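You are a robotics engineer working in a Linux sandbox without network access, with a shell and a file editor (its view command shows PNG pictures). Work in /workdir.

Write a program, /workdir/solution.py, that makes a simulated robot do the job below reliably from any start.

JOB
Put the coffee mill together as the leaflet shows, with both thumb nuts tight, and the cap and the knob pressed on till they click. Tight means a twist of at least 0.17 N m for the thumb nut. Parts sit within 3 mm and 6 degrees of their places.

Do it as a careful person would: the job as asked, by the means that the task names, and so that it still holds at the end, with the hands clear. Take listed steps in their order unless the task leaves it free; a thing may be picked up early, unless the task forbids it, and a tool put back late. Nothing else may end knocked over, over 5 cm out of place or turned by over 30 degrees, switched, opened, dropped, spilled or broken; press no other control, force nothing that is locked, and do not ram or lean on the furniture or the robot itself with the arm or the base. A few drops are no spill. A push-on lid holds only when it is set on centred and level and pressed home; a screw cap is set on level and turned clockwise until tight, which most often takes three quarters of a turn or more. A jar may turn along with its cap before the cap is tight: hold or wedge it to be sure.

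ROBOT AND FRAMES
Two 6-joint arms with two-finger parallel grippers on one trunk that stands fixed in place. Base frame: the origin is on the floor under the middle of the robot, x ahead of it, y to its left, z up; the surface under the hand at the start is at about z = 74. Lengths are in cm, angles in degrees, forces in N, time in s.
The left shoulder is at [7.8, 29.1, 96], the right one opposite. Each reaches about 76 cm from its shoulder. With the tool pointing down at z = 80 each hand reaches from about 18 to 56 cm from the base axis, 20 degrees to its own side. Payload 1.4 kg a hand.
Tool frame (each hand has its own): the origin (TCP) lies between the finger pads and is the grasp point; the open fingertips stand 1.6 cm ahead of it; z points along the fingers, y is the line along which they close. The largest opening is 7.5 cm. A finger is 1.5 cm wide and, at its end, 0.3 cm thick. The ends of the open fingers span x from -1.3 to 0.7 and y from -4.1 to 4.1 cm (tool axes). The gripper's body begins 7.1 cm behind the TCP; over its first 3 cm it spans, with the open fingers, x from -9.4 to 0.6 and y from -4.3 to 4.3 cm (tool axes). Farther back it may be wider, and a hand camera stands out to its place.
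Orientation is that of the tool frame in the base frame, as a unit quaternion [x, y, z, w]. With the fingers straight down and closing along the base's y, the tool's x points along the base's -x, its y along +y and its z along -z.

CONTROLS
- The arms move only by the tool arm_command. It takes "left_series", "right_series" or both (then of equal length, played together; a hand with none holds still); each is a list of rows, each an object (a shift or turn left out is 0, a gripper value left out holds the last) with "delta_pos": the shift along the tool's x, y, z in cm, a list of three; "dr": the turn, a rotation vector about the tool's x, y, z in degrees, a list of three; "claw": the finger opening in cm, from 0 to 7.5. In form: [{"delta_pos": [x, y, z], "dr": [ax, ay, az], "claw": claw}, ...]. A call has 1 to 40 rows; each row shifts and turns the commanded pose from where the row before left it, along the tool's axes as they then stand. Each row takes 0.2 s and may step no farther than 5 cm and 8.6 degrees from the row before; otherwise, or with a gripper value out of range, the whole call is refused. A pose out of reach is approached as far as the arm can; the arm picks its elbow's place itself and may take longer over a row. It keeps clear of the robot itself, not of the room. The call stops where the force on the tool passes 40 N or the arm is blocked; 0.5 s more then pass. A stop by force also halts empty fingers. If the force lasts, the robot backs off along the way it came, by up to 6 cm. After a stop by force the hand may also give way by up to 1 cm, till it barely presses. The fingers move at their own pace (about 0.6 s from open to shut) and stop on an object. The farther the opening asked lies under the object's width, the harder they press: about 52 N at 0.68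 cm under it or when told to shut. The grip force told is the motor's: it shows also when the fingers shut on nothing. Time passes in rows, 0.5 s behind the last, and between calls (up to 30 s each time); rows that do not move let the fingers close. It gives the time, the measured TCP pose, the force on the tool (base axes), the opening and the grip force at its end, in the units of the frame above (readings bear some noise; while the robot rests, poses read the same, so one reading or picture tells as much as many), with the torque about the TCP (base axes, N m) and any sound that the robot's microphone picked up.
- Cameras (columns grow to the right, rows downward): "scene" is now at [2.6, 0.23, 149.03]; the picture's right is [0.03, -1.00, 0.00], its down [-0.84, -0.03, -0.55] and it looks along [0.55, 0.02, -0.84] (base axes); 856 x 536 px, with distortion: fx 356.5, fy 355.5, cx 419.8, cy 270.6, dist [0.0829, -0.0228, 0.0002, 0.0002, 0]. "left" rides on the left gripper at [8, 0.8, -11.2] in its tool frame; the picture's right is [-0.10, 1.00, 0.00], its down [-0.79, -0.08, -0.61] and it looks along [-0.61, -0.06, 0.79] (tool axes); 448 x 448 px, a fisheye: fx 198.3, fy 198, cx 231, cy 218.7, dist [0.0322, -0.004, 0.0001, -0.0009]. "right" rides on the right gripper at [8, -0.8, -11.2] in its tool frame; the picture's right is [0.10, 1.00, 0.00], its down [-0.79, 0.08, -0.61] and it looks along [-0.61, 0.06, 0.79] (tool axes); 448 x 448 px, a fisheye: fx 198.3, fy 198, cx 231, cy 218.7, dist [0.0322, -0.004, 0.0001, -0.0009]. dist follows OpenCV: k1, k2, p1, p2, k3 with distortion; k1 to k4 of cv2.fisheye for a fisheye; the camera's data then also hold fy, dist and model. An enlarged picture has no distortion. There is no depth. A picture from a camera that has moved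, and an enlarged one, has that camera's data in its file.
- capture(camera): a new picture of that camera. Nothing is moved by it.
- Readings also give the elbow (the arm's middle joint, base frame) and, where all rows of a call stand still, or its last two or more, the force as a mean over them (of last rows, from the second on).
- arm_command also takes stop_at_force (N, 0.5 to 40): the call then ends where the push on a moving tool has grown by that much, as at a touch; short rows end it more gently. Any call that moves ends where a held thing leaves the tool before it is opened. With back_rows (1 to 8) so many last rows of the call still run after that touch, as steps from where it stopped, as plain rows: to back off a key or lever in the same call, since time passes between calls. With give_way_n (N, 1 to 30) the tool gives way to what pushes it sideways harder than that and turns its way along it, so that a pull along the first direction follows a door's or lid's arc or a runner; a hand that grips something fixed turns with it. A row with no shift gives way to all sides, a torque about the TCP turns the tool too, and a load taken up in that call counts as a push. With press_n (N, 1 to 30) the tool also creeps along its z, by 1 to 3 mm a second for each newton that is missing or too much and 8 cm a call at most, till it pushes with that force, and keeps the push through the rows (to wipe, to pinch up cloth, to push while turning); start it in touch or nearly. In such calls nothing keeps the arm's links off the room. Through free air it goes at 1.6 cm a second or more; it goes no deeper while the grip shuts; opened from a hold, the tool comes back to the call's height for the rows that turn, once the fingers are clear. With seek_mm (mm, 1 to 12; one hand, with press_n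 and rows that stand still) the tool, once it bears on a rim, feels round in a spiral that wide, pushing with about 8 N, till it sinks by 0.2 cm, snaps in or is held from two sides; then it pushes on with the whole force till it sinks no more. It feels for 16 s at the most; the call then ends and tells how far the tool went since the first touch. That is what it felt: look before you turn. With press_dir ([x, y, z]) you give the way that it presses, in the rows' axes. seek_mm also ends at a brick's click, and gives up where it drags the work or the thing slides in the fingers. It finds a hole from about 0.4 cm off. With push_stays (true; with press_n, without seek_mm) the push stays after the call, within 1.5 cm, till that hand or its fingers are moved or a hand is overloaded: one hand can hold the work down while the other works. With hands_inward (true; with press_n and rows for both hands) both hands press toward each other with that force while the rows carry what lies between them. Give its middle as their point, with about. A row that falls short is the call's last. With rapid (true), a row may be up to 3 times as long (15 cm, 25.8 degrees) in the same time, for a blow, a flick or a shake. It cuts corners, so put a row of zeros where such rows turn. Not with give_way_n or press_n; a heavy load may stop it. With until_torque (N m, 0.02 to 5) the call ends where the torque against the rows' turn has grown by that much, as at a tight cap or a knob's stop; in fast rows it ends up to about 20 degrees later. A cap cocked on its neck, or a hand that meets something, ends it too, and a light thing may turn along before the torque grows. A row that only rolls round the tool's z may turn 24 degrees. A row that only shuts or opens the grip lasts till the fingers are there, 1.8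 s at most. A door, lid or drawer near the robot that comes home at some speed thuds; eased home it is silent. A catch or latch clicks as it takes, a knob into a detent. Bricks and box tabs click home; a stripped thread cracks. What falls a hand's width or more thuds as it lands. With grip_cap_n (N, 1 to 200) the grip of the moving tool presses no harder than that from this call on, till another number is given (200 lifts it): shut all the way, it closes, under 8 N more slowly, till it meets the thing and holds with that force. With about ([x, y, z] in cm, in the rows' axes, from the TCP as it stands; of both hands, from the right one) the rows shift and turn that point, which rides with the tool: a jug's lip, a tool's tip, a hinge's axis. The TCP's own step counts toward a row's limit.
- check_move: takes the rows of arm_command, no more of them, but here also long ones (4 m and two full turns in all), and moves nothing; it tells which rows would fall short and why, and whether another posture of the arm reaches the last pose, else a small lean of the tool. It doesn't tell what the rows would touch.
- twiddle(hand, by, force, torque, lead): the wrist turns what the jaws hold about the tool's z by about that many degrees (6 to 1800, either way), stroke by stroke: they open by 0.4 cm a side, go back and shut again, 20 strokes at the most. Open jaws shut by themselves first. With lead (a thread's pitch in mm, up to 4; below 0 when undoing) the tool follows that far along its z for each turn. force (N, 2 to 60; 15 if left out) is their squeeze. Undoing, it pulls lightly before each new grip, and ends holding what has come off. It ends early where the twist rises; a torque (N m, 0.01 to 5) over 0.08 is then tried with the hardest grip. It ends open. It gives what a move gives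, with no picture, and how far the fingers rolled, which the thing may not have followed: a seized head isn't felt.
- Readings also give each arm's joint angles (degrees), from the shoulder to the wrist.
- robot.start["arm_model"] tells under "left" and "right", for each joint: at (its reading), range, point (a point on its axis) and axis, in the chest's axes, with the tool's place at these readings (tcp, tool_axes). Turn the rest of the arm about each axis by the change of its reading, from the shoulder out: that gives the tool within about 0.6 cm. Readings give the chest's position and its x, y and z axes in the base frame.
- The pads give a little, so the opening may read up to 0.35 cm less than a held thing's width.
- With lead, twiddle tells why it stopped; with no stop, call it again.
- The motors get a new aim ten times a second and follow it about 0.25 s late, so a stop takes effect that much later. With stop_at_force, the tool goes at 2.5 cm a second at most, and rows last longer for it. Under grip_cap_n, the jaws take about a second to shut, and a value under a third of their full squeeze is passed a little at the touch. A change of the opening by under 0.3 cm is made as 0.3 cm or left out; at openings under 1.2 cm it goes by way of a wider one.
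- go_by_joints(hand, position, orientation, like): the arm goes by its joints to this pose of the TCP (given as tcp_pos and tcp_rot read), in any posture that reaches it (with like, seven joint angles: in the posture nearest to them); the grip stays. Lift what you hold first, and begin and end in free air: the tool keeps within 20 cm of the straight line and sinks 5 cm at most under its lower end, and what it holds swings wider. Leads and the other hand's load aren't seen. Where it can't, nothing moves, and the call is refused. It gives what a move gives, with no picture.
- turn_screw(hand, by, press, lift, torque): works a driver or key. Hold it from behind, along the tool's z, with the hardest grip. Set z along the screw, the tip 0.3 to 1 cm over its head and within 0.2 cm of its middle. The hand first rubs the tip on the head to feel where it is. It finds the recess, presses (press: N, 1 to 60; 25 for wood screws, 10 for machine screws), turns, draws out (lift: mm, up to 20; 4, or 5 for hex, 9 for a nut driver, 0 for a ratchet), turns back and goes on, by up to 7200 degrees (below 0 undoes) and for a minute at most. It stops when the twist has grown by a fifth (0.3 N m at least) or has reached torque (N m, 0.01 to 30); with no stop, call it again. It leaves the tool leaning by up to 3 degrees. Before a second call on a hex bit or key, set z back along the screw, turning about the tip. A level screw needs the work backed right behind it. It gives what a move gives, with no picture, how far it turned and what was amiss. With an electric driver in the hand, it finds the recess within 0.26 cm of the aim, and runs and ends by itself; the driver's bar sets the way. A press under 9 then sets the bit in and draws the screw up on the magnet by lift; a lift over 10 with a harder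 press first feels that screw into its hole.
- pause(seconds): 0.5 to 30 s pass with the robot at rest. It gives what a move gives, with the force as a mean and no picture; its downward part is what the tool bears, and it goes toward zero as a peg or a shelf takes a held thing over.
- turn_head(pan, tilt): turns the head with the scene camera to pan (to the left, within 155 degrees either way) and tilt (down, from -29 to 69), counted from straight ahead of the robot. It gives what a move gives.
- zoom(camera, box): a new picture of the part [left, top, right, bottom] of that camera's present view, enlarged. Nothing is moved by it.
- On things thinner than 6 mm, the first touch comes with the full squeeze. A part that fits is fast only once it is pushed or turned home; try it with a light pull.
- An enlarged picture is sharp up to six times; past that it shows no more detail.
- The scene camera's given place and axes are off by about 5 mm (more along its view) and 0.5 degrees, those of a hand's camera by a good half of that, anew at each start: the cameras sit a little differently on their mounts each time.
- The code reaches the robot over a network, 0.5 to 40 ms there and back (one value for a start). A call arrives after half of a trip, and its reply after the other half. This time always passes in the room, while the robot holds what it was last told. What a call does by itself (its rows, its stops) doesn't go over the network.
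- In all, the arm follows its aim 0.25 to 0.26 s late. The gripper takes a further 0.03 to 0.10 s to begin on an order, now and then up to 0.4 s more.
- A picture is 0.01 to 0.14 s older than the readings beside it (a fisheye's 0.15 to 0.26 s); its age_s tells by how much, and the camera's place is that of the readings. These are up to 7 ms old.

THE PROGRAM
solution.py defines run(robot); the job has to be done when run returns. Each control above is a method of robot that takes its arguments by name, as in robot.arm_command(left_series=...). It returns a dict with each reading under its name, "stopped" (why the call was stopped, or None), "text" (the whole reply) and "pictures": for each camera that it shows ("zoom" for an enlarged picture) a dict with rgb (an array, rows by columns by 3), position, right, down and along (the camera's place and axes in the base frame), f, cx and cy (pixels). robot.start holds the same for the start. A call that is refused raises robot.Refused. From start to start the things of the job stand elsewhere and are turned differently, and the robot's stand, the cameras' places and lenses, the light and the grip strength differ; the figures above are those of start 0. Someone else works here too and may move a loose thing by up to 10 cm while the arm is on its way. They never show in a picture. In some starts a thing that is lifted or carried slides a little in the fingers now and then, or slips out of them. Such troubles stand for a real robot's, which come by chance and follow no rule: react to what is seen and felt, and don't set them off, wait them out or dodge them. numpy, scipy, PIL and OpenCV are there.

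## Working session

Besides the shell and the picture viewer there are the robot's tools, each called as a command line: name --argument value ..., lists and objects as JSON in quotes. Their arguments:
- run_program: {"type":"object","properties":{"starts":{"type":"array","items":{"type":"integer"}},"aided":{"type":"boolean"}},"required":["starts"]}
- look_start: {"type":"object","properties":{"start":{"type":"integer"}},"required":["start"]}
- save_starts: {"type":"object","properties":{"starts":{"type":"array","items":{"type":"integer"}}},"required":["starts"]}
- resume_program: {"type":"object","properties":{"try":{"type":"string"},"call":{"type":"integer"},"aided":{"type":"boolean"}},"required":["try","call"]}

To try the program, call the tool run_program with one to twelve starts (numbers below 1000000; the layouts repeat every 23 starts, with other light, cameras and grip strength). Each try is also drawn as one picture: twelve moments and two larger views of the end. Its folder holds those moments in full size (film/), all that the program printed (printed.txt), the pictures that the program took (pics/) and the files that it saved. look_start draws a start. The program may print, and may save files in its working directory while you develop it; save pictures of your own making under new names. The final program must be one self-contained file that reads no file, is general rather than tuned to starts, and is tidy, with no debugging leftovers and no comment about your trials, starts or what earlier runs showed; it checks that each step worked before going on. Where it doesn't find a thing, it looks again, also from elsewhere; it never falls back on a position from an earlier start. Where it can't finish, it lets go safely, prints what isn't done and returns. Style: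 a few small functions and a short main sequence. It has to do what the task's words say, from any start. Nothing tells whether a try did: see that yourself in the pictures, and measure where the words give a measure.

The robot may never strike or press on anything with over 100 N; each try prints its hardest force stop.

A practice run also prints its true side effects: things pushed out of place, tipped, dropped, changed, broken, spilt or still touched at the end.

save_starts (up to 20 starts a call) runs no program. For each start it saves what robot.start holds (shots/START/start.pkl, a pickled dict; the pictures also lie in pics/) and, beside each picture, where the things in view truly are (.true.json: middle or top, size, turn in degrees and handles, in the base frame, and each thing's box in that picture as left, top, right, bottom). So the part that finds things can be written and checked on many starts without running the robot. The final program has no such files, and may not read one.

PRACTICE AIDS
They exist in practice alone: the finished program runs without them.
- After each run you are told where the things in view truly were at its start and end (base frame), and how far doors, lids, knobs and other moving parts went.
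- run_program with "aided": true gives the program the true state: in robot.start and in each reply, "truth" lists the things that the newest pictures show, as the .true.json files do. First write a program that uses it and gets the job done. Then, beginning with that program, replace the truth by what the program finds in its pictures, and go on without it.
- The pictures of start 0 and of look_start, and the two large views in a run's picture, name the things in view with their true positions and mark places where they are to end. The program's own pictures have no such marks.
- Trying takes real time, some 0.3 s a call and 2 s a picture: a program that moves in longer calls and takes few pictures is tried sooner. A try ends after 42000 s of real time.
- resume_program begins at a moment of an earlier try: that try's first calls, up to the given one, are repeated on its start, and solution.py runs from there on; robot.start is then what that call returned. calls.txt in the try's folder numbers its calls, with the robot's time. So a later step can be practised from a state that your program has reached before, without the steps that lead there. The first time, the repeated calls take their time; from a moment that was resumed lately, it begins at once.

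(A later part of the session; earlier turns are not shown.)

```bash
cd /workdir; cat src/a_geom.py src/b_shapes.py src/c_parts.py src/d_fit.py
```

```text
import contextlib
import itertools
import re
from dataclasses import dataclass, field

import cv2
import numpy as np
from numpy.linalg import inv, norm
from scipy import ndimage
from scipy.linalg import block_diag
from scipy.spatial import ConvexHull, KDTree
from scipy.spatial.transform import Rotation

# ---------------------------------------------------------------- poses (4 x 4, cm and degrees)

TABLE = 74.0


class Trouble(Exception):
    """A step did not go as it should."""


def shift(x=0.0, y=0.0, z=0.0):
    pose = np.eye(4)
    pose[:3, 3] = x, y, z
    return pose


def turn(x=0.0, y=0.0, z=0.0):
    pose = np.eye(4)
    pose[:3, :3] = cv2.Rodrigues(np.radians([x, y, z]))[0]
    return pose


def place(pose):
    return pose[:3, 3].copy()


def rotvec(pose):
    return Rotation.from_matrix(pose[:3, :3]).as_rotvec(degrees=True)


def carry(pose, points):
    return np.asarray(points, float) @ pose[:3, :3].T + pose[:3, 3]


def nudged(pose, change):
    """The pose shifted by change[:3] and turned on the spot by change[3:], in the outer axes."""
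    return shift(*(place(pose) + change[:3])) @ turn(*change[3:]) @ shift(*-place(pose)) @ pose


def gap(start, end):
    """The change that takes one pose to the other."""
    return np.r_[place(end) - place(start), rotvec(end @ inv(start))]


def lever(arm):
    """Turns a change of pose at one point into the change at a point that is fixed to it."""
    return np.block([[np.eye(3), np.radians(np.cross(np.eye(3), arm)).T], [np.zeros((3, 3)), np.eye(3)]])


def bearing(vector):
    return np.degrees(np.arctan2(vector[1], vector[0]))


def yaw(pose):
    return bearing(pose[:, 0])


def tilt(pose):
    return np.degrees(np.arccos(np.clip(pose[2, 2], -1, 1)))


def standing(x, y, angle=0.0):
    return shift(x, y, TABLE) @ turn(z=angle)


def wrap(angle, period=360.0):
    return (angle + period / 2) % period - period / 2


# ---------------------------------------------------------------- the arms' kinematics

SHOULDER = {"left": np.array([6.0, 30.0, 96.0]), "right": np.array([6.0, -30.0, 96.0])}
UPPER_ARM, FOREARM, FOREARM_KINK, WRIST_LINK = 26.4, 25.224, 13.8, 7.4
WRIST_TO_TCP = shift(4.4, 0, 16.63)
LOWEST, HIGHEST = np.array([[-120, -40, 28, -88, -88, -118], [120, 118, 170, 88, 88, 118]])


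def joint_frames(side, q):
    """The frames of the six joints, and last the tool's."""
    links = [shift(*SHOULDER[side]) @ turn(z=q[0]), shift(x=2) @ turn(y=q[1]),
             shift(z=UPPER_ARM) @ turn(y=q[2] - FOREARM_KINK), shift(z=FOREARM) @ turn(y=q[3] + FOREARM_KINK),
             shift(z=WRIST_LINK) @ turn(x=q[4]), turn(z=q[5]), WRIST_TO_TCP]
    return list(itertools.accumulate(links, np.matmul))


def tool_pose(side, q):
    return joint_frames(side, q)[-1]


def joints(side, poses, straightest=0.97):
    """The joint angles for one or many tool poses; for one out of reach, the elbow is just past its range."""
    x, y, z = np.moveaxis(poses[..., :3, :] @ inv(WRIST_TO_TCP)[:, 3] - SHOULDER[side], -1, 0)
    swing, (along, across, upward) = np.arctan2(y, x), np.moveaxis(poses[..., :3, :3], (-2, -1), (0, 1))
    ahead, aside = np.cos(swing) * along + np.sin(swing) * across, np.cos(swing) * across - np.sin(swing) * along
    pitch = np.arctan2(ahead[2], upward[2]) % (2 * np.pi)
    out, up = np.hypot(x, y) - 2 - WRIST_LINK * np.sin(pitch), z - WRIST_LINK * np.cos(pitch)
    bend = np.arccos(np.clip((out**2 + up**2 - UPPER_ARM**2 - FOREARM**2) / (2 * UPPER_ARM * FOREARM), -1, straightest))
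    lift = np.arctan2(out, up) - np.arctan2(FOREARM * np.sin(bend), UPPER_ARM + FOREARM * np.cos(bend))
    angles = [swing, lift, bend, pitch - lift - bend, -np.arcsin(aside[2].clip(-1, 1)), np.arctan2(aside[0], aside[1])]
    return np.degrees(np.stack(angles, -1)) + [0, 0, FOREARM_KINK, -FOREARM_KINK, 0, 0]


def jacobian(side, q):
    """The tool's shift (cm) and turn (degrees) for one degree of each joint."""
    *frames, tool = joint_frames(side, q)
    axes = np.array([frame[:3, k] for frame, k in zip(frames, (2, 1, 1, 1, 0, 2))])
    levers = place(tool) - [place(frame) for frame in frames]
    return np.c_[np.radians(np.cross(axes, levers)), axes].T


def hand_pose(point, heading, lean):
    """The tool with its fingertips at a point, closing level, and leaning from straight down towards a heading."""
    return shift(*point) @ turn(z=heading) @ turn(y=180 - lean) @ shift(z=-1.6)


def outward(side, point):
    return bearing(np.asarray(point)[:2] - SHOULDER[side][:2])


# ---------------------------------------------------------------- shapes; a model is a list of (shape, pose)


def spaced(start, end, step):
    count = int(norm(end - start) / step + 0.613)
    return start + np.outer((np.arange(count) + 0.5) / max(count, 1), end - start)


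class Turned:
    """A solid of revolution about z. Its (radius, z) corners run from the bottom inside, out, up and back in."""

    def __init__(self, corners, soft=()):
        self.start = np.array(corners, float) + np.outer(np.arange(len(corners)), [0, 1e-4])
        self.end = np.roll(self.start, -1, axis=0)
        self.normal = (self.end - self.start) @ [[0, -1], [1, 0]]
        self.sharp = ~np.isin(np.arange(len(corners)), soft)
        angles = np.linspace(0, 2 * np.pi, 12, endpoint=False)
        self.corners = np.array([(r * np.cos(a), r * np.sin(a), z) for r, z in corners for a in angles])

    def edges(self, eye, step):
        """Rows of point and direction along the creases and the outline that face the eye."""
        found, away, side = [], norm(eye[:2]), np.arctan2(eye[1], eye[0])
        for k, (r, z) in enumerate(self.start):
            angles = np.linspace(0, 2 * np.pi, int(2 * np.pi * r / step), endpoint=False)
            cos, sin, one = np.cos(angles + side), np.sin(angles + side), np.ones(len(angles))
            before, after = self.normal[[k - 1, k]] @ [away * np.cos(angles) - r, (eye[2] - z) * one] > 0
            found.append(np.c_[r * cos, r * sin, z * one, -sin, cos, 0 * one][(before != after) | after & self.sharp[k]])
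            graze = (r - (eye[2] - z) * self.normal[k, 1] / self.normal[k, 0]) / away
            if abs(graze) < 1 and self.normal[k, 0] > 0.01:
                for angle in side + np.arccos(graze), side - np.arccos(graze):
                    lift = np.array([[np.cos(angle), np.sin(angle), 0], [0, 0, 1]])
                    points = spaced(self.start[k] @ lift, self.end[k] @ lift, step)
                    found.append(np.c_[points, 0 * points + (self.end[k] - self.start[k]) @ lift])
        return np.vstack(found)

    def surface(self, step):
        profile = np.vstack([self.start, *(spaced(a, b, step) for a, b in zip(self.start, self.end))])
        return np.array([(r * np.cos(a), r * np.sin(a), z) for r, z in profile
                         for a in np.arange(0, 2 * np.pi, step / (r + 0.2))])

    def hides(self, points, rays):
        """Whether each ray, from its point on, passes through the surface."""
        (r0, z0), (r1, z1) = self.start.T[:, :, None], self.end.T[:, :, None]
        slope = (r1 - r0) / (z1 - z0)
        radius, growth = r0 + slope * (points[:, 2] - z0), slope * rays[:, 2]
        a = (rays[:, :2]**2).sum(1) - growth**2
        b = (rays[:, :2] * points[:, :2]).sum(1) - radius * growth
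        square = b**2 - a * ((points[:, :2]**2).sum(1) - radius**2)
        way = (-b + np.multiply.outer([-1, 1], np.sqrt(np.abs(square)))) / a
        z = points[:, 2] + way * rays[:, 2]
        return ((square > 0) & (way > 0) & ((z - z0) * (z - z1) <= 0)).any((0, 1))


class Block:
    """A convex solid, given by its corners."""

    def __init__(self, corners):
        self.corners = np.array(corners, float)
        hull = ConvexHull(self.corners)
        self.planes, self.faces = hull.equations, self.corners[hull.simplices]
        self.creases = [(i, j, self.corners[np.delete(hull.simplices[i], k)])
                        for (i, k), j in np.ndenumerate(hull.neighbors)
                        if i < j and self.planes[i, :3] @ self.planes[j, :3] < 0.99]

    def edges(self, eye, step):
        found, facing = [np.zeros((0, 6))], self.planes @ np.r_[eye, 1] > 0
        for i, j, (start, end) in self.creases:
            if facing[i] or facing[j]:
                points = spaced(start, end, step)
                found.append(np.hstack([points, 0 * points + end - start]))
        return np.vstack(found)

    def surface(self, step):
        count = int(norm(np.ptp(self.corners, axis=0)) / step) + 1
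        shares = np.array([(i, j, count - i - j) for i in range(count + 1) for j in range(count + 1 - i)]) / count
        return (shares @ self.faces).reshape(-1, 3)

    def hides(self, points, rays):
        closing = rays @ self.planes[:, :3].T + 1e-12
        way = -(points @ self.planes[:, :3].T + self.planes[:, 3]) / closing
        return np.where(closing < 0, way, 0).max(1).clip(0) < np.where(closing > 0, way, np.inf).min(1)


def turned(corners, soft=(), x=0.0, y=0.0):
    return [(Turned(corners, soft), shift(x, y))]


def tube(inner, outer, bottom, top, x=0.0, y=0.0):
    return turned([(inner, bottom), (outer, bottom), (outer, top), (inner, top)], x=x, y=y)


def box(xs, ys, zs):
    return [(Block(list(itertools.product(xs, ys, zs))), np.eye(4))]


def posed(model, pose):
    return [(shape, pose @ local) for shape, local in model]


def outline(model, eye, step, others=()):
    """Points and directions along those edges of a model that neither it nor the others hide."""
    rows = [(shape.edges(carry(inv(pose), eye), step), pose) for shape, pose in model]
    points = np.vstack([carry(pose, row[:, :3]) for row, pose in rows])
    directions = np.vstack([row[:, 3:] @ pose[:3, :3].T for row, pose in rows])
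    for shape, pose in [*model, *others]:
        rays = (eye - points) / norm(eye - points, axis=1)[:, None]
        seen = ~shape.hides(carry(inv(pose), points + 0.05 * rays), rays @ pose[:3, :3])
        points, directions = points[seen], directions[seen]
    return points, directions / norm(directions, axis=1)[:, None]


def corners(model):
    return np.vstack([carry(pose, shape.corners) for shape, pose in model])



def surface(model, step=0.6):
    """Points all over a model, about a step apart."""
    points = np.vstack([carry(pose, shape.surface(step)) for shape, pose in model])
    return points[np.unique(np.round(points / (0.7 * step)), axis=0, return_index=True)[1]]


def clearance(blocks, pose, points):
    """How far the nearest point stays from a model of blocks at a pose; 3 cm at the most."""
    points, least = carry(inv(pose), points), 3.0
    for block, local in blocks:
        own = carry(inv(local), points)
        own = own[((own > block.corners.min(0) - least) & (own < block.corners.max(0) + least)).all(1)]
        least = (own @ block.planes[:, :3].T + block.planes[:, 3]).max(1).min(initial=least)
    return least


# ---------------------------------------------------------------- the parts, each standing on z = 0

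DECK = 9.7
STUD = [(0, DECK), (0.285, DECK), (0.285, 11.36), (0.22, 11.5), (0, 11.5)]
MODEL = {
    "case": box((-6.6, 6.6), (-6.6, 6.6), (8.57, DECK)) + box((-6.77, 6.77), (-6.77, 6.77), (0.4, 1.13))
    + box((-5.8, 5.8), (-5.8, 5.8), (5.28, 8.57)) + box((-5.8, -2.9), (-5.8, 5.8), (1.13, 5.28))
    + box((2.9, 5.8), (-5.8, 5.8), (1.13, 5.28)) + box((-5.7, 5.7), (4.2, 5.8), (1.13, 5.28))
    + box((-2.5, 2.5), (-5.81, -5.5), (6.07, 7.67)) + turned([(2.35, DECK), (0, DECK + 0.01)])
    + turned(STUD, [2], 5, 5) + turned(STUD, [2], -5, -5),
    "holder": box((-3, 3), (-3, 3), (0, 2)),
    "shaft": turned([(0, 0), (0.3, 0), (0.3, 1), (0.8, 1), (0.8, 2.6), (1.3, 2.6), (1.3, 3.05), (0.55, 5.13),
                     (0.445, 5.13), (0.445, 11.2), (0, 11.2)], [6]) + box((-0.29, 0.29), (-0.29, 0.29), (11.2, 12.45))
    + turned([(0, 12.45), (0.245, 12.45), (0.245, 13.3), (0.16, 13.4), (0, 13.4)], [2]),
    "ring": turned([(1.635, 0), (1.92, 0), (2.016, 0.12), (2.016, 2.8), (1.635, 2.8), (1.2, 1.4)], [0, 1, 5]),
    "hopper": turned([(1.6, 0), (2.5, 0), (2.5, 1.25), (3.593, 2.99), (3.593, 4.6), (3.287, 4.6), (3.287, 2.99),
                      (1.6, 1.25)], [0, 2, 3, 6, 7])
    + turned([(0.484, 3), (0.947, 3), (0.947, 4), (0.484, 4)], [0, 1])
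    + box((2.3, 8.167), (-1.09, 1.09), (0, 0.36)) + turned([(0.378, 0.36), (0, 0.37)], x=7.08)
    + box((-8.167, -2.3), (-1.09, 1.09), (0, 0.36)) + turned([(0.378, 0.36), (0, 0.37)], x=-7.08),
    "nut": turned([(0.326, 0), (0.73, 0), (0.73, 0.41), (1.209, 0.41), (1.209, 1.39), (0.326, 1.39)], [0]),
    "lid": turned([(0.505, 0), (2.9, 0), (2.9, 0.28), (3.504, 0.28), (3.504, 0.706), (1.198, 0.706), (1.198, 1.71),
                   (0.505, 1.71)], [0]),
    "spacer": turned([(0.479, 0), (0.896, 0), (0.896, 1.02), (0.479, 1.02)], [0]),
    "crank": box((-0.887, 0.887), (-0.887, 0.887), (0, 1.136)) + box((-0.344, 0.344), (-0.344, 0.344), (0.8, 1.138))
    + box((0.7, 7.4), (-0.576, 0.576), (0.04, 0.713))
    + turned([(0, 0), (1.087, 0), (1.087, 0.88), (0.29, 0.88), (0.29, 1.98), (0.21, 2.08), (0, 2.08)], [4], x=8.21),
    "cap": turned([(0, 0), (0.785, 0), (0.785, 1.096), (0.71, 1.452), (0.333, 1.772), (0, 1.772)], [3, 4]),
    "knob": turned([(0, 0), (0.775, 0), (0.993, 0.873), (1.446, 1.955), (1.446, 2.829), (0.897, 3.436), (0, 3.436)], [2, 3]),
    "drawer": box((-2.745, 2.745), (-3.9, 6.06), (0, 3.6)) + box((-2.415, 2.415), (-3.34, 5.73), (3.3, 3.602))
    + box((-3.145, 3.145), (-4.28, -3.67), (0.06, 4.29)) + posed(tube(0, 0.87, 5.2, 6.06), shift(z=2.08) @ turn(x=90)),
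    "leaflet": posed(box((0, 0.1), (-21, 21), (0, 29.7)), turn(y=33)),
}
SURFACE = {kind: surface(model, 1.5 if kind == "leaflet" else 0.6) for kind, model in MODEL.items()}


@dataclass(eq=False)
class Thing:
    """A part at a pose, with the parts that are mounted on it; their poses are in its frame."""
    kind: str
    pose: np.ndarray
    parts: list = field(default_factory=list)

    @property
    def model(self):
        return MODEL[self.kind] + [shape for part in self.parts for shape in part.shapes]

    @property
    def shapes(self):
        return posed(self.model, self.pose)

    @property
    def points(self):
        return carry(self.pose, np.vstack([SURFACE[self.kind], *(part.points for part in self.parts)]))

    def part(self, kind):
        return [part for part in self.parts if part.kind == kind][-1]


def points_of(things, *left_out):
    return np.vstack([np.zeros((0, 3))] + [thing.points for thing in things if thing not in left_out])


FINGER = [(1.6, -0.557, 0.626, 0, 0.291), (-1.014, -2.636, 0.624, 0.048, 0.739), (-6, -7.5, 0.696, 0.401, 2.744)]

GRIPPER = (box((-9.4, 0.7), (-4.5, 4.5), (-10.1, -6.2)) + box((-8.4, -0.4), (-4, 4), (-22, -10.1))
           + box((0, 10.3), (-2.2, 2.2), (-13.7, -10)))
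FOREARM_SHAPE, WRIST_SHAPE = box((-4, 4), (-4, 4), (0, FOREARM + 3)), box((-4, 4), (-4, 4), (0, WRIST_LINK + 3))


def fingers(width):
    """The fingers in the tool's frame, from their cross-sections: z, x from, x to, y from, y to."""
    return [(Block([(x, side * (width / 2 + y), cut[0]) for cut in cuts for x in cut[1:3] for y in cut[3:]]), np.eye(4))
            for side in (1, -1) for cuts in zip(FINGER, FINGER[1:])]


# ---------------------------------------------------------------- fitting a model to the edges in pictures


def camera_pose(data):
    return np.r_[np.c_[data["right"], data["down"], data["along"], data["position"]], [[0, 0, 0, 1]]]


class Picture:
    """A picture without distortion, and the pose of its camera."""

    def __init__(self, data, pose=None):
        self.rgb, self.f, self.centre = data["rgb"], data["f"], np.array([data["cx"], data["cy"]])
        self.pose = camera_pose(data) if pose is None else pose
        self.size = np.array(self.rgb.shape[1::-1])
        self.smooth = cv2.GaussianBlur(self.rgb.astype(np.float32), (0, 0), 0.8)
        self.grain = max(0.4, np.median(norm(self.smooth[::5, 2::5] - self.smooth[::5, :-2:5], axis=2)) / 2)

    def pixels(self, points):
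        local = carry(inv(self.pose), points)
        return self.centre + self.f * local[..., :2] / np.maximum(local[..., 2:], 0.1)

    def on_level(self, pixels, z):
        rays = (np.asarray(pixels) - self.centre) / self.f @ self.pose[:3, :2].T + self.pose[:3, 2]
        return place(self.pose) + rays * (z - self.pose[2, 3]) / rays[..., 2:]

    def scale(self, point):
        return self.f / max(carry(inv(self.pose), point)[2], 1.0)

    def trace(self, model, pose, others, step):
        """A model's edge pixels, their normals, and how the pixels move with a change of the pose."""
        points, directions = outline(posed(model, pose), place(self.pose), step / self.scale(place(pose)), others)
        pixels = self.pixels(points)
        inside = ((pixels > 2) & (pixels < self.size - 3)).all(1)
        points, directions, pixels = points[inside], directions[inside], pixels[inside]
        normals = (self.pixels(points + 1e-3 * directions) - pixels) @ [[0, 1], [-1, 0]]
        moves = [axis + 0 * points for axis in np.eye(3)] + [np.cross(np.radians(axis), points - place(pose)) for axis in np.eye(3)]
        flow = np.stack([self.pixels(points + 1e-3 * move) - pixels for move in moves], -1) * 1e3
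        return pixels, normals / (norm(normals, axis=1)[:, None] + 1e-12), flow

    def edges_across(self, pixels, normals, reach):
        """Offsets and strengths (0 to 1) of the picture's edges along each normal."""
        offsets = np.arange(-reach - 4.0, reach + 5)
        spots = (pixels[:, None, None] + normals[:, None, None] * offsets[:, None]
                 + (normals @ [[0, 1], [-1, 0]])[:, None, None] * np.linspace(-3, 3, 5)[:, None, None])
        strips = cv2.remap(self.smooth, spots.reshape(len(pixels), -1, 2).astype(np.float32), None, cv2.INTER_CUBIC,
                           borderMode=cv2.BORDER_REPLICATE).reshape(len(pixels), 5, -1, 3)
        across = norm(np.gradient(strips.mean(1), axis=1), axis=2)
        along = norm(strips[:, 3:].mean(1) - strips[:, :2].mean(1), axis=2)[:, 4:-4] / 4.5
        before, here, after = across[:, 3:-5], across[:, 4:-4], across[:, 5:-3]
        clear = (here - 2 * along - 0.5 * np.minimum(across[:, 1:-7], across[:, 7:-1]) - 0.3 * self.grain).clip(0)
        strength = ((here > before) & (here >= after)) * clear / (clear + 1.5 * self.grain)
        return offsets[4:-4] + 0.5 * (after - before) / (2 * here - before - after).clip(1e-3), strength

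    def edge_maps(self, low, high, cell):
        """For eight directions, how edgy each cell of a part of the picture is."""
        fine = max(1.0, cell / 3)
        size = np.maximum(((high - low) / fine).astype(int), 8)
        part = cv2.warpAffine(cv2.GaussianBlur(self.smooth, (0, 0), 0.7 * fine), np.c_[np.eye(2), -low] / fine,
                              tuple(size), borderMode=cv2.BORDER_REPLICATE)
        down, right = np.gradient(part, axis=(0, 1))
        angles = np.arange(8, dtype=np.float32) * np.pi / 8
        steep = np.array([norm(right * np.cos(a) + down * np.sin(a), axis=2) for a in angles])
        clear = (steep - 2 * np.roll(steep, 4, 0) - ndimage.grey_opening(steep, (1, 7, 7)) - 0.5 * self.grain).clip(0)
        return clear / (clear + 1.0 + self.grain), fine


def search(model, pose, picture, spread, others=()):
    """The rough pose, within about twice the spread, at which most of a model's edges show in the picture."""
    size = np.ptp(picture.pixels(corners(posed(model, pose))), axis=0).clip(20, 500).mean()
    pixels, normals, flow = picture.trace(model, pose, others, max(2.0, size / 25))
    if len(pixels) < 10:
        return pose
    margin = (2.5 * norm(flow * spread, axis=2).max(0) + 0.1 * size).clip(0, 250)
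    low, cell = (pixels.min(0) - margin).clip(0), max(1.0, size / 70)
    maps, fine = picture.edge_maps(low, np.minimum(pixels.max(0) + margin, picture.size), cell)
    layers = np.round(np.arctan2(normals[:, 1], normals[:, 0]) * 8 / np.pi).astype(int) % 8
    stir = np.einsum("nki,nkj->ij", flow * spread, flow * spread) / len(pixels)
    random, best = np.random.default_rng(0), np.zeros((1, 6))
    for wander, slack in (1e3, 4), (4, 2), (2, 1), (1, 0.5):
        width = 2 * int(slack * cell / fine * 0.6) + 1
        wide = ndimage.uniform_filter(ndimage.maximum_filter(maps, (1, width, width)), (1, width, width))
        wide -= 0.7 * ndimage.uniform_filter(wide, (1, 4 * width + 9, 4 * width + 9))
        steps = random.multivariate_normal(np.zeros(6), inv(np.eye(6) + 4 * stir / (wander * cell)**2), 4000)
        tries = np.r_[best, np.resize(best, steps.shape) + steps * (1 if wander > 4 else 0.7)]
        spots = ((pixels - low)[:, :, None] + flow * spread @ tries.T) / fine + 0.5
        rows, columns = spots[:, 1].clip(0, wide.shape[1] - 1).astype(int), spots[:, 0].clip(0, wide.shape[2] - 1).astype(int)
        scores = wide[layers[:, None], rows, columns].mean(0) - 0.002 * (tries**2).sum(1)
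        best = tries[np.argsort(-scores)[:int(20 * slack)]]
    return nudged(pose, best[0] * spread)


@dataclass
class Fit:
    pose: np.ndarray
    share: float


def refine(model, pose, pictures, spread, others=(), expected=None, reach=6):
    """Draws a model's edges onto the pictures'. The fit's share tells how many of them were found."""
    expected, share = pose if expected is None else expected, 0.0
    stiffness = np.diag(np.maximum(spread, 1e-4)**-2.0)
    for blurs in np.geomspace(reach / 2, 0.7, 18).reshape(3, 6):
        traces = [(picture, *picture.trace(model, pose, others, 4)) for picture in pictures]
        found = [(*picture.edges_across(pixels, normals, reach), np.einsum("nk,nkj->nj", normals, flow))
                 for picture, pixels, normals, flow in traces if len(pixels) > 5]
        if not found:
            return Fit(pose, 0.0)
        offsets, strength, slopes = (np.vstack(column) for column in zip(*found))
        change, pull = np.zeros(6), gap(pose, expected)
        for blur in np.repeat(blurs, 3):
            miss = offsets - (slopes @ change)[:, None]
            weights = strength * np.exp(-0.5 * (miss / blur)**2)
            weights /= weights.sum(1, keepdims=True) + 0.25
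            normal = 0.3 * slopes.T * weights.sum(1) @ slopes + stiffness
            change = np.linalg.solve(normal, 0.3 * slopes.T @ (weights * offsets).sum(1) + stiffness @ pull)
        pose, share = nudged(pose, change), (2 * strength * np.exp(-0.5 * miss**2)).max(1).clip(0, 1).mean()
    return Fit(pose, float(share))


def locate(model, pose, picture, spread, others=()):
    spread = np.asarray(spread, float)
    return refine(model, search(model, pose, picture, spread, others), [picture], spread, others, pose)
```

```bash
cd /workdir; cat src/e_arm.py src/f_plan.py
```

```text
# ---------------------------------------------------------------- cameras and arms

STIFFNESS = np.array([60, 68, 70, 14, 5, 3.5])  # of each joint, N m a radian
SHAKE = np.array([0.4, 1, -1.2, 0.6, 0.6, 0.7])  # degrees that free each joint from its friction
DRIFT = np.diag([0.07] * 6 + [0.08, 0.08, 0.05, 0.05, 0.05, 0.2])**2  # of the offsets and a thing between two looks
LEAST_SHARE = 0.45


def zoom(robot, camera, pose, points):
    """An enlarged picture that takes in the points, from a camera that is at the pose."""
    lens, local = robot.start["pictures"][camera], carry(inv(pose), points)
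    size, flat = np.array(lens["rgb"].shape[1::-1]), (local[:, :2] / local[:, 2:].clip(1)).clip(-1.2, 1.2)
    height = size[1] * max((np.ptp(flat, axis=0) / size).max(), 1 / (6 * lens["f"]))
    ends = (flat.min(0) + flat.max(0)) / 2 + [[0, -height / 2], [0, height / 2]]
    aside = norm(ends, axis=1)[:, None]
    out = np.arctan(aside) if lens.get("model") == "fisheye" else aside
    pixels = [lens["cx"], lens["cy"]] + lens["f"] * ends * (out + lens["dist"][0] * out**3) / aside
    part = np.r_[(pixels.min(0) - [8, 0]).clip(0, size - 16), (pixels.max(0) + [8, 0]).clip(16, size)]
    return robot.zoom(camera=camera, box=part.tolist())["pictures"]["zoom"]


def around(points, margin):
    return (np.reshape(points, (-1, 1, 3)) + margin * np.r_[np.eye(3), -np.eye(3)]).reshape(-1, 3)


def line(start, end, step):
    """Poses from after the start to the end, at most a step (cm) or twice as many degrees apart."""
    change = gap(start, end)
    count = int(max(norm(change[:3]), norm(change[3:]) / 2) / step) + 1
    return [nudged(start, change * (k + 1) / count) for k in range(count)]


def shaken(postures, first, last):
    """The postures with a shake that goes from one strength to another."""
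    return [q + SHAKE * (-1)**k * size for k, (q, size) in enumerate(zip(postures, np.linspace(first, last, len(postures))))]


class Arm:
    """An arm whose true joint angles are the read ones plus offsets that it learns from its camera."""

    def __init__(self, robot, side):
        self.robot, self.side, self.load, self.heard = robot, side, None, set()
        self.offsets, self.sag = np.zeros(6), np.zeros(6)
        self.doubt = np.diag([1.0, 2, 2, 2, 2, 2])**2
        self.read(robot.start)
        self.aim = self.pose
        self.mount = inv(self.pose) @ camera_pose(robot.start["pictures"][side])

    def read(self, reply):
        pose = shift(*reply[self.side + "_tcp_pos"])
        pose[:3, :3] = Rotation.from_quat(reply[self.side + "_tcp_rot"]).as_matrix()
        self.reply, self.reading, self.width = reply, joints(self.side, pose, 1), reply[self.side + "_grip_width"]

    @property
    def angles(self):
        return self.reading + self.offsets

    @property
    def pose(self):
        return tool_pose(self.side, self.angles)

    def play(self, postures, claw=None, **options):
        """Sets the fingers, then aims the joints at one posture a row. Gives the robot's reply."""
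        rows = [] if claw is None else [{"claw": float(np.clip(claw, 0, 7.5))}]
        for angles in postures:
            for pose in line(self.aim, tool_pose(self.side, angles - self.offsets), 4.25):
                step, self.aim = inv(self.aim) @ pose, pose
                rows.append({"delta_pos": place(step).tolist(), "dr": rotvec(step).tolist()})
        for first in range(0, len(rows), 40):
            reply = self.robot.arm_command(**{self.side + "_series": rows[first:first + 40]}, **options)
            self.read(reply)
            self.heard.update(re.findall(r"\w+", reply["text"].partition("heard:")[2].partition("\n")[0]))
            if reply["stopped"] or "out of reach" in reply["text"]:
                self.relax()
                break
        if self.load and ("left the tool" in reply["text"] or self.width < 0.03):
            kind, self.load, self.sag = self.load.kind, None, np.zeros(6)
            raise Trouble(f"the {kind} slipped out of the fingers")
        return reply

    def relax(self):
        """Aims the arm at where it is."""
        self.aim = tool_pose(self.side, self.reading)
        with contextlib.suppress(self.robot.Refused):
            self.read(self.robot.go_by_joints(hand=self.side, position=place(self.aim).tolist(),
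                                              orientation=Rotation.from_matrix(self.aim[:3, :3]).as_quat().tolist()))

    def posture(self, pose, force=(0, 0, 0)):
        """What to aim the joints at, to be at a pose and push there with a force (N)."""
        angles = joints(self.side, pose)
        torques = np.degrees(jacobian(self.side, angles)[:3].T @ force) / 100
        return angles + self.sag + np.degrees(torques / STIFFNESS)

    def follow(self, poses, force=(0, 0, 0), **options):
        return self.play([self.posture(pose, force) for pose in [*poses, poses[-1]]], **options)

    def move(self, goal, step=1.0, **options):
        return self.follow(line(self.pose, goal, step), **options)

    def ease(self, goal):
        """Goes to a pose close by, with a dying shake that keeps the joints from sticking short of it."""
        *way, last = (self.posture(pose) for pose in line(self.pose, goal, 0.4))
        self.play(shaken(way[::-1], -0.6, -0.6)[::-1] + shaken([last] * 7, 0.9, 0.2) + [last] * 2)

    def settle(self, goal, within=0.06):
        """Goes exactly to a pose in free air, and learns on the way how the arm sags."""
        for _ in range(4):
            self.ease(goal)
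            miss = gap(self.pose, goal)
            self.sag = (self.sag + (joints(self.side, goal) - self.angles) * min(1, 0.4 + 3 * norm(miss[:3]))).clip(-4, 4)
            if norm(miss[:3] * [1, 1, 0.4]) < within:
                return
        if norm(miss[:3]) > 0.5:
            raise Trouble("the hand did not get to its place")

    def grip(self, width, force=200):
        self.play([joints(self.side, self.aim, 1) + self.offsets], claw=width, grip_cap_n=force)

    def let_go(self):
        self.load, self.sag = None, np.zeros(6)
        self.follow([self.pose], claw=self.width + 1)

    @contextlib.contextmanager
    def leaving(self, way):
        """Whatever happens at the work, the hand then goes off straight, by this way from where it began."""
        start, width = self.pose, None if self.load else self.width
        try:
            yield
        finally:
            along = way / norm(way)
            self.move(shift(*along * (along @ (place(start) + way - place(self.pose)))) @ self.pose, 0.8,
                      claw=None if self.load else width)

    def hand(self):
        return posed(fingers(self.width) + (self.load.shapes if self.load else []), self.pose)

    def picture(self, points):
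        return Picture(zoom(self.robot, self.side, self.pose @ self.mount, points), self.pose @ self.mount)

    def find_fingers(self):
        """Learns where the camera sits on the hand."""
        picture = self.picture(around(carry(self.pose, [[0, -4, 0], [0, 4, 0]]), 1.2))
        fit = locate(fingers(self.width), self.pose, picture, [0.35, 0.35, 0.35, 0.25, 0.25, 0.25])
        self.mount = inv(fit.pose) @ picture.pose

    def see(self, thing, spread, others, focus):
        """Where a thing shows in a picture of the focus; it is expected within a spread of its pose."""
        for spread in np.asarray(spread), 2.5 * np.asarray(spread) + [0.2, 0.2, 0.1, 0, 0, 1]:
            picture = self.picture(around(focus, 0.4 + 2 * spread[:2].max()))
            fit = locate(thing.model, thing.pose, picture, spread, others)
            fit = refine(thing.model, fit.pose, [picture], spread + [1, 1, 1, 3, 3, 3], others, reach=3)
            if fit.share > LEAST_SHARE + 0.15:
                break
        if fit.share < LEAST_SHARE:
            raise Trouble(f"the {thing.kind} is not where it should be")
        return fit.pose

    def see_load(self, others):
        """Learns how the load lies in the fingers."""
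        load = Thing(self.load.kind, self.pose @ self.load.pose)
        others = others + posed(fingers(self.width), self.pose)
        self.load.pose = inv(self.pose) @ self.see(load, [0.15, 0.15, 0.15, 2, 2, 2], others, corners(load.shapes))

    def expect(self, spread):
        """Begins to watch a new thing, whose pose is known within a spread."""
        self.doubt = block_diag(self.doubt[:6, :6], np.diag(spread)**2)

    def watch(self, thing, others, focus):
        """Looks at a thing, and corrects its pose and the offsets together (a Kalman filter)."""
        middle, size = (focus.min(0) + focus.max(0)) / 2, np.ptp(focus, axis=0)
        own = lever(middle - place(thing.pose))
        slopes = np.c_[lever(middle - place(self.pose)) @ jacobian(self.side, self.angles), -own]
        self.doubt = self.doubt + DRIFT
        expected = slopes @ self.doubt @ slopes.T
        seen = self.see(thing, np.sqrt(np.diag(expected)) + [0.05, 0.05, 0.05, 0.1, 0.1, 0.3], others + self.hand(), focus)
        depth = (middle - place(self.pose @ self.mount)) * (0.002 + 0.015 / size.max())
        noise = block_diag((0.02 + 0.003 * norm(middle - place(self.pose)))**2 * np.eye(3) + np.outer(depth, depth),
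                           np.diag(0.1 + 20 / np.array([size.max(), size.max(), size[:2].max()])**2)**2)
        gain = self.doubt @ slopes.T @ inv(expected + noise)
        change = gain @ own @ gap(seen, thing.pose)
        self.doubt = self.doubt - gain @ slopes @ self.doubt
        self.offsets, thing.pose = self.offsets + change[:6], nudged(thing.pose, change[6:])


# ---------------------------------------------------------------- how each part is gripped, and where it goes

ROUND = range(0, 360, 15)
LEANS = (0, 10, 20, 28, 35, 41, 46, 50, 56)


@dataclass
class Grip:
    pose: np.ndarray  # of the tool, in the part's frame
    width: float
    dislike: float


def grip_pose(point, heading, lean):
    """The tool with the lowest edge of its fingertips level with a point, and their faces about it."""
    slant = np.sin(np.radians(lean))
    return shift(*point) @ turn(z=heading) @ hand_pose([0.8 * slant - 0.15, 0, 0.6 * slant], 0, lean)


def grips(point, width, headings=ROUND, dislike=0, leans=LEANS):
    return [Grip(grip_pose(point, heading, lean), width, dislike + abs(lean - 20) / 3) for heading in headings for lean in leans]


GRIPS = {
    "case": grips((0, 0, DECK - 1.5), 3.2),
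    "shaft": grips((0, 0, 9.2), 0.89),
    "ring": grips((0, 0, 1.8), 4.03),
    "hopper": grips((0, 0, 3.2), 1.9, (-30, -15, 0, 15, 30, 150, 165, 180, 195, 210))
    + [grip for end in (0, 180) for angle in (-40, -20, 20, 40)
       for grip in grips(carry(turn(z=end + angle), (3.44, 0, 3.4)), 0.31, [end + angle - 90 * np.sign(angle)], 25)],
    "nut": grips((0, 0, 0.45), 2.35),
    "lid": grips((0, 0, 0.95), 2.4),
    "spacer": grips((0, 0, 0.25), 1.8),
    "crank": grips((0, 0, 0.25), 1.78, (0, 180)) + grips((8.21, 0, 1.1), 0.58, dislike=25),
    "cap": grips((0, 0, 0.3), 1.57),
    "knob": grips((0, 0, 1.7), 2.9),
    "drawer": grips((0, -4.1, 1.1), 6.29, [90], -3, LEANS[4:]) + grips((0, 0, 1.6), 5.49, (90, 270), 10)
    + grips((0, 5.9, 2), 0.33, (0, 180), 25, LEANS[:5]),
}


@dataclass
class Seat:
    base: str  # the part that it goes on
    places: list  # in the base's frame
    turns: range  # in which it looks the same
    way: float  # how far it slides to get there
    drop: float = 0  # how far it sinks when it is let go
    twist: float = 0  # by which its turn is tried either way when it does not go on
    axes: np.ndarray = field(default_factory=shift)  # in which it slides down z

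    def before(self, distance):
        return shift(*self.axes[:3, 2] * distance)


PIN = 8.21
SHUT = -2.13
SEATS = {
    "shaft": Seat("case", [shift(z=5.4)], ROUND[::6], 4.3),
    "ring": Seat("case", [shift(z=8.15)], ROUND, 10.65, drop=0.25),
    "hopper": Seat("case", [shift(z=DECK) @ turn(z=45)], ROUND[::12], 9.1, twist=1.5),
    "nut": Seat("case", [shift(5, 5, 10.7), shift(-5, -5, 10.7)], ROUND, 0.8),
    "lid": Seat("case", [shift(z=13.92)], ROUND, 4.9),
    "spacer": Seat("case", [shift(z=15.62)], ROUND, 3.2),
    "crank": Seat("shaft", [shift(z=11.23)], ROUND[:1], 2.2, twist=12),
    "cap": Seat("case", [shift(z=18)], ROUND, 0.8),
    "knob": Seat("crank", [shift(PIN, 0, 1.08)], ROUND, 1),
    "drawer": Seat("case", [shift(0, SHUT - 3, 1.38)], ROUND[:1], 7, drop=0.25, axes=turn(x=90)),
}

# ---------------------------------------------------------------- choosing poses that suit the arms

BODY = np.c_[corners(GRIPPER), np.ones(len(GRIPPER) * 8)].T
STAND_FRONT, STAND_TOP = 16, 86
ENOUGH = 6


def comfort(side, poses):
    """What an arm has to spare at tool poses: degrees at its joints, or fifths of a cm from the table and the stand."""
    q = joints(side, poses)
    spare = np.minimum((q - LOWEST) * [1, 1, 0.5, 1, 1, 1], HIGHEST - q).min(-1)
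    x, z = poses[..., 0, :] @ BODY, poses[..., 2, :] @ BODY
    return np.minimum(spare, 5 * np.minimum(z - TABLE, np.maximum(x - STAND_FRONT, z - STAND_TOP)).min(-1))


def comforts(side, ways, kind):
    """The least comfort along each of a part's ways (rows) in each of its grips (columns)."""
    return comfort(side, np.array(ways)[:, :, None] @ np.array([grip.pose for grip in GRIPS[kind]])).min(1)


def room(side, q, hand, points):
    """How far an arm, with these blocks for its hand, stays from the points."""
    frames = joint_frames(side, q)
    return min(clearance(blocks, frames[k], points) for blocks, k in ((GRIPPER + hand, 6), (WRIST_SHAPE, 3), (FOREARM_SHAPE, 2)))


def free(side, poses, width, points):
    """Whether an arm keeps clear of the points at these tool poses; its fingertips may come close from above."""
    tips, roots = fingers(width)[::2], fingers(width)[1::2]
    return all(room(side, joints(side, pose), roots, points) > 0.5 and clearance(tips, shift(z=0.7) @ pose, points) > 0.3
               for pose in poses)


def best_way(ways, width, points, least=ENOUGH):
    """The arm and the number of the most comfortable way (a row of tool poses) that is free; or None."""
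    choices = [(spare, side, k) for side in SHOULDER for k, spare in enumerate(comfort(side, ways).min(1)) if spare > least]
    return next(((side, k) for _, side, k in sorted(choices, reverse=True) if free(side, ways[k], width, points)), None)


def opening(grip):
    return min(grip.width + 1.5, 7.5)


def hover(kind, grip):
    """How far the tool has to rise from a grip for its fingertips to be above the part."""
    return SURFACE[kind][:, 2].max() - carry(grip.pose, (0.6, 0, 1.6))[2] + 0.5


def plan_carry(thing, ways, points, least=ENOUGH):
    """The arm, the grip and the number of the way that suit best to pick a thing up and put it in; or None."""
    choices, blocked = [], set()
    for side in SHOULDER:
        picks, puts = comforts(side, [[thing.pose]], thing.kind), comforts(side, ways, thing.kind)
        values = np.minimum(picks, puts).clip(0, 25) + (picks + puts) / 20 - [grip.dislike for grip in GRIPS[thing.kind]]
        choices += [(values[k, n], side, n, k) for k, n in np.argwhere(np.minimum(picks, puts) > least)]
    for _, side, n, k in sorted(choices, reverse=True):
        grip = GRIPS[thing.kind][n]
        lifts = [shift(z=z) @ thing.pose @ grip.pose for z in (0, hover(thing.kind, grip) + 2)]
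        if (side, n) in blocked or not free(side, lifts, opening(grip) + 0.6, points):
            blocked.add((side, n))
        elif free(side, np.array(ways[k]) @ grip.pose, grip.width + 0.8, points):
            return side, grip, k


def pickable(thing, others):
    return plan_carry(thing, [[thing.pose]], points_of(others, thing), 1) is not None


def plan_stopover(thing, ways, others, mill, barred, table):
    """A spot, in no other part's way, from which a part can go one of its ways onto a mill; and the plan to get it there."""
    spots = np.array([standing(x, y, angle) for x in range(26, 62, 3) for y in range(-42, 43, 3) for angle in ROUND[::2]
                      if table.margin([x, y]) > 2])
    outlines = np.array([carry(spot, corners(thing.model)[::3])[:, :2] for spot in spots])
    gaps = KDTree(points_of([*others, mill, *barred])[:, :2]).query(outlines, distance_upper_bound=6)[0]
    gaps = np.minimum(gaps, table.margin(outlines)).min(1).clip(0, 6)
    spots, gaps = spots[gaps > 2], gaps[gaps > 2]
    there, dislike = {side: comforts(side, spots[:, None], thing.kind) for side in SHOULDER}, [g.dislike for g in GRIPS[thing.kind]]
    values = 3 * gaps - 0.2 * norm(spots[:, :3, 3] - place(thing.pose), axis=1)
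    for ends in [[thing.pose]], ways:
        both = np.array([np.minimum(there[side], comforts(side, ends, thing.kind).max(0)) for side in SHOULDER])
        values += np.where(both > 0, both.clip(0, 20) - dislike, -999).max((0, 2))
    later = [mill] + [other for other in others if other.kind != "case"]
    waiting = [other for other in later if other.kind in SEATS and pickable(other, later)]
    for spot in spots[[k for k in np.argsort(-values) if values[k] > -500][:700:7]]:
        moved = Thing(thing.kind, spot)
        if plan_carry(moved, ways, points_of(later)) and all(pickable(other, [moved, *later]) for other in waiting):
            plan = plan_carry(thing, [[spot]], points_of(others)) or plan_carry(thing, [[spot]], points_of(others), 1)
            if plan:
                return spot, plan
    raise Trouble(f"no arm can bring the {thing.kind} to its place")


# ---------------------------------------------------------------- ways through free air


def raised(side, q, hand, level):
    """A posture like this one, with the hand's blocks above a level if the arm reaches that high."""
    pose = tool_pose(side, q)
    rise = level - carry(pose, corners(GRIPPER + hand))[:, 2].min()
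    return q if rise <= 0 else joints(side, shift(z=rise) @ pose).clip(LOWEST + 4, HIGHEST - 4)


def through(side, postures):
    """A smooth row of postures that passes close by the given ones."""
    fine = np.vstack([np.linspace(start, end, 6) for start, end in zip(postures, postures[1:])])
    tips = np.array([place(tool_pose(side, q)) for q in fine])
    rows = np.r_[0, np.cumsum(np.maximum(np.abs(np.diff(fine, axis=0)).max(1) / 6, norm(np.diff(tips, axis=0), axis=1) / 3.5))]
    times = np.linspace(0, rows[-1], int(rows[-1]) + 2)
    path = np.pad(np.transpose([np.interp(times, rows, angles) for angles in fine.T]), ((1, 1), (0, 0)), "edge")
    return ndimage.convolve1d(path, [0.3, 0.4, 0.3], 0)


def route(side, start, goal, hand, points):
    """The postures from one to another: up, round at the shorter reach, and down, as high as is needed to keep clear."""
    def spare(q):
        x, _, z = carry(tool_pose(side, q), outermost).T
        return min(room(side, q, hand, points), z.min() - TABLE, np.maximum(x - STAND_FRONT, z - STAND_TOP).min())

    outermost, best, least = corners(GRIPPER + hand), None, np.inf
    for level in TABLE + np.arange(3, 34, 3):
        up, down = raised(side, start, hand, level), raised(side, goal, hand, level)
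        inner = min(up, down, key=lambda q: norm((place(tool_pose(side, q)) - SHOULDER[side])[:2]))
        swing = [np.r_[q[0], inner[1:4], q[4:]] for q in (up, down) if abs(up[0] - down[0]) > 25]
        path = through(side, [start, up, *swing, down, goal])
        if len(path) < least:
            spares = np.array([spare(q) for q in path])
            cost = len(path) + 8 * np.sum((3 - spares)**2)
            if cost < least and spares.min() > min(spares[0], spares[-1], 1) - 0.2:
                best, least = path, cost
    if best is None:
        raise Trouble(f"the {side} arm finds no free way")
    return best


def viewpoint(side, target, aside, lean, reach):
    """A tool pose high over the table, within a reach of the shoulder, from which the hand's camera sees a point."""
    away, heading = norm(target[:2] - SHOULDER[side][:2]), outward(side, target)
    swing = np.clip(heading - aside * 0.15, -100, 100)
    poses = np.array([hand_pose(carry(standing(*SHOULDER[side][:2], swing), (out, 0, target[2] - TABLE + 9)), heading + aside, lean)
                      for out in np.arange(max(min(reach, away - 6), 30), 15, -2)])
    return poses[np.argmax(comfort(side, poses) > ENOUGH + 4)]


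# ---------------------------------------------------------------- choosing where to build the mill


def seated(kind):
    """A part as it is to sit on the case."""
    if kind == "case":
        return Thing(kind, np.eye(4))
    return Thing(kind, seated(SEATS[kind].base).pose @ SEATS[kind].places[0])


def mill_before(kind, site):
    """The mill as it will stand at a site when a part's turn has come."""
    return Thing("case", site, [seated(earlier) for earlier in list(SEATS)[:list(SEATS).index(kind)]])


def open_places(mill, kind):
    """The places for a kind of part that are still empty."""
    taken = [place(part.pose) for part in mill.parts if part.kind == kind]
    return sorted(SEATS[kind].places, key=lambda spot: sum(norm(place(spot) - at) for at in taken))[len(taken):]


def ways_in(kind, base, places):
    """For each of the places on a base, and each turn: a part's pose when it is home, and before it slides there."""
    seat = SEATS[kind]
    return np.array([[base @ seat.before(distance) @ spot @ turn(z=angle) for distance in (0, seat.way + 1.5)]
                     for spot in places for angle in seat.turns])


def clear_of(poses, width, *kinds):
    """Which of these tool poses, in the case's frame, keep the hand clear of some of the mill's parts."""
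    hand, points = fingers(width) + GRIPPER, np.vstack([seated(kind).points for kind in kinds])
    points = points[points[:, 2] > DECK + 1]
    return np.reshape([clearance(hand, pose, points) > 0.6 for pose in poses.reshape(-1, 4, 4)], poses.shape[:-2])


STROKES = np.array([[grip_pose((0, 0, 0.4), -heading, lean) for heading in range(0, 360, 10)] for lean in (20, 10, 30, 0, 40)])
STROKE_FREE = clear_of(shift(5, 5, 10) @ STROKES, 3.3, "shaft", "hopper")
PINCHES = np.array([[hand_pose((PIN, 0, 2), heading, 90) @ turn(z=roll) @ shift(0.4, 0, 1.3 - back) for back in (0, 4.5)]
                    for roll in (90, -90) for heading in range(40, 321, 10)])
PINCHES = PINCHES[clear_of(seated("crank").pose @ PINCHES, 7, "case", "hopper", "lid", "shaft", "cap").all(1)]
PUSHES = np.array([[hand_pose((0, SHUT - 6.06 - out, 3.2), heading, lean) @ shift(0.55) for out in (0, 4.5)]
                   for heading in (90, 75, 105, 60, 120) for lean in (42, 38)])
DRAWER_LANE = box((-3.5, 3.5), (-21, -6), (0, 6))


def stroke_lengths(side, nuts):
    """For a nut, or many, whose -x -y side is the shaft's: the degrees that a stroke can turn from each of its starts."""
    usable = (comfort(side, nuts[..., None, None, :, :] @ shift(z=1) @ STROKES) > ENOUGH) & STROKE_FREE
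    return 10 * (np.cumprod([np.roll(usable, -k, -1) for k in range(19)], 0, np.int8).sum(0) - 1)


def workable(site, points, least):
    """Whether every step can be done on a mill that stands there, among these points that stay."""
    def held(kind):
        ways = ways_in(kind, site @ seated(SEATS[kind].base).pose, SEATS[kind].places)[:2]
        usual = np.array([grip.pose for grip in GRIPS[kind] if grip.dislike < 8])
        return (ways[:, None] @ usual[:, None]).reshape(-1, 2, 4, 4), GRIPS[kind][0].width + 1

    return clearance(DRAWER_LANE, site, points) > 1 and all(
        best_way(*work, points, least)
        for work in [(site @ PUSHES, 1), (site @ seated("crank").pose @ PINCHES, 7), *map(held, ("drawer", "crank", "hopper", "knob"))])


def swept(case, spot, thing):
    """How far a thing stays from the case while that slides to a spot and turns there."""
    points = thing.points[::7]
    points = points[points[:, 2] < TABLE + DECK + 2]
    stops = np.linspace(0, 1, 10)[:, None, None] * carry(inv(case.pose), [*spot, TABLE])
    sliding = np.abs(carry(inv(case.pose), points) - stops[1:])[..., :2].max(-1).min() - 6.8
    return min(sliding, norm(points[:, :2] - spot, axis=1).min() - 9.6)


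def choose_site(case, loose, fixed, table):
    """The workable pose of the case that costs the least time for sliding it, clearing its way and turning the nuts."""
    stuck = [thing for thing in loose if thing.kind == "shaft" or not pickable(thing, [case, *loose, *fixed])]
    sites, costs = [standing(*place(case.pose)[:2], yaw(case.pose))], [0]
    for spot in itertools.product(range(32, 58, 2), range(-44, 24, 2)):
        if table.margin(spot) > 8.5 and all(swept(case, spot, thing) > 1.5 for thing in fixed + stuck):
            extra = sum(swept(case, spot, thing) < 1.5 or norm(SHOULDER[nearer(thing)][:2] - spot) > 56 for thing in loose)
            for angle in range(0, 360, 10):
                if max(comfort(side, standing(*spot, angle) @ PUSHES).min(1).max() for side in SHOULDER) > ENOUGH:
                    sites.append(standing(*spot, angle))
                    costs.append(40 + 40 * extra + norm(gap(case.pose, sites[-1]) * [4, 4, 0, 0, 0, 0.6], 1))
    for half in 0, 180:
        nuts = np.array(sites) @ turn(z=half) @ SEATS["nut"].places[0]
        costs += 15000 / (np.max([stroke_lengths(side, nuts).max((1, 2)) for side in SHOULDER], 0) - 30).clip(1)
    shaft = next(thing for thing in loose if thing.kind == "shaft")
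    for least, k in itertools.product((ENOUGH + 6, ENOUGH + 2), np.argsort(costs)):
        if costs[k] < 3000 and workable(sites[k], points_of(fixed), least):
            if plan_carry(shaft, ways_in("shaft", sites[k], SEATS["shaft"].places), Thing("case", sites[k]).points):
                return sites[k]
    raise Trouble("there is no place on the table where the arms can build the mill")


def nearer(thing):
    return "left" if thing.pose[1, 3] > 0 else "right"


def slide_way(start, site):
    slid = nudged(start, gap(start, site) * [1, 1, 0, 0, 0, 0])
    return np.array([start, *line(start, slid, 1), *line(slid, site, 2)])


def plan_slide(case, site, points):
    """The arm and the grip that slide and turn the case farthest towards the site, and the poses that it passes."""
    way, choices = slide_way(case.pose, site), []
    for side in SHOULDER:
        for grip, spare in zip(GRIPS["case"], np.minimum.accumulate(comforts(side, way[:, None], "case")).T):
            if spare[1] > 2:
                count = np.sum(spare >= min(spare[1], ENOUGH))
                choices.append((3 * count + min(spare[count - 1], 20) - grip.dislike, side, grip, way[:count]))
    for _, side, grip, poses in sorted(choices, key=lambda choice: -choice[0]):
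        if free(side, poses[::2] @ grip.pose, grip.width, around(points[points[:, 2] > TABLE + 5], 1)):
            return side, grip, poses
    raise Trouble("no arm can move the case")
```

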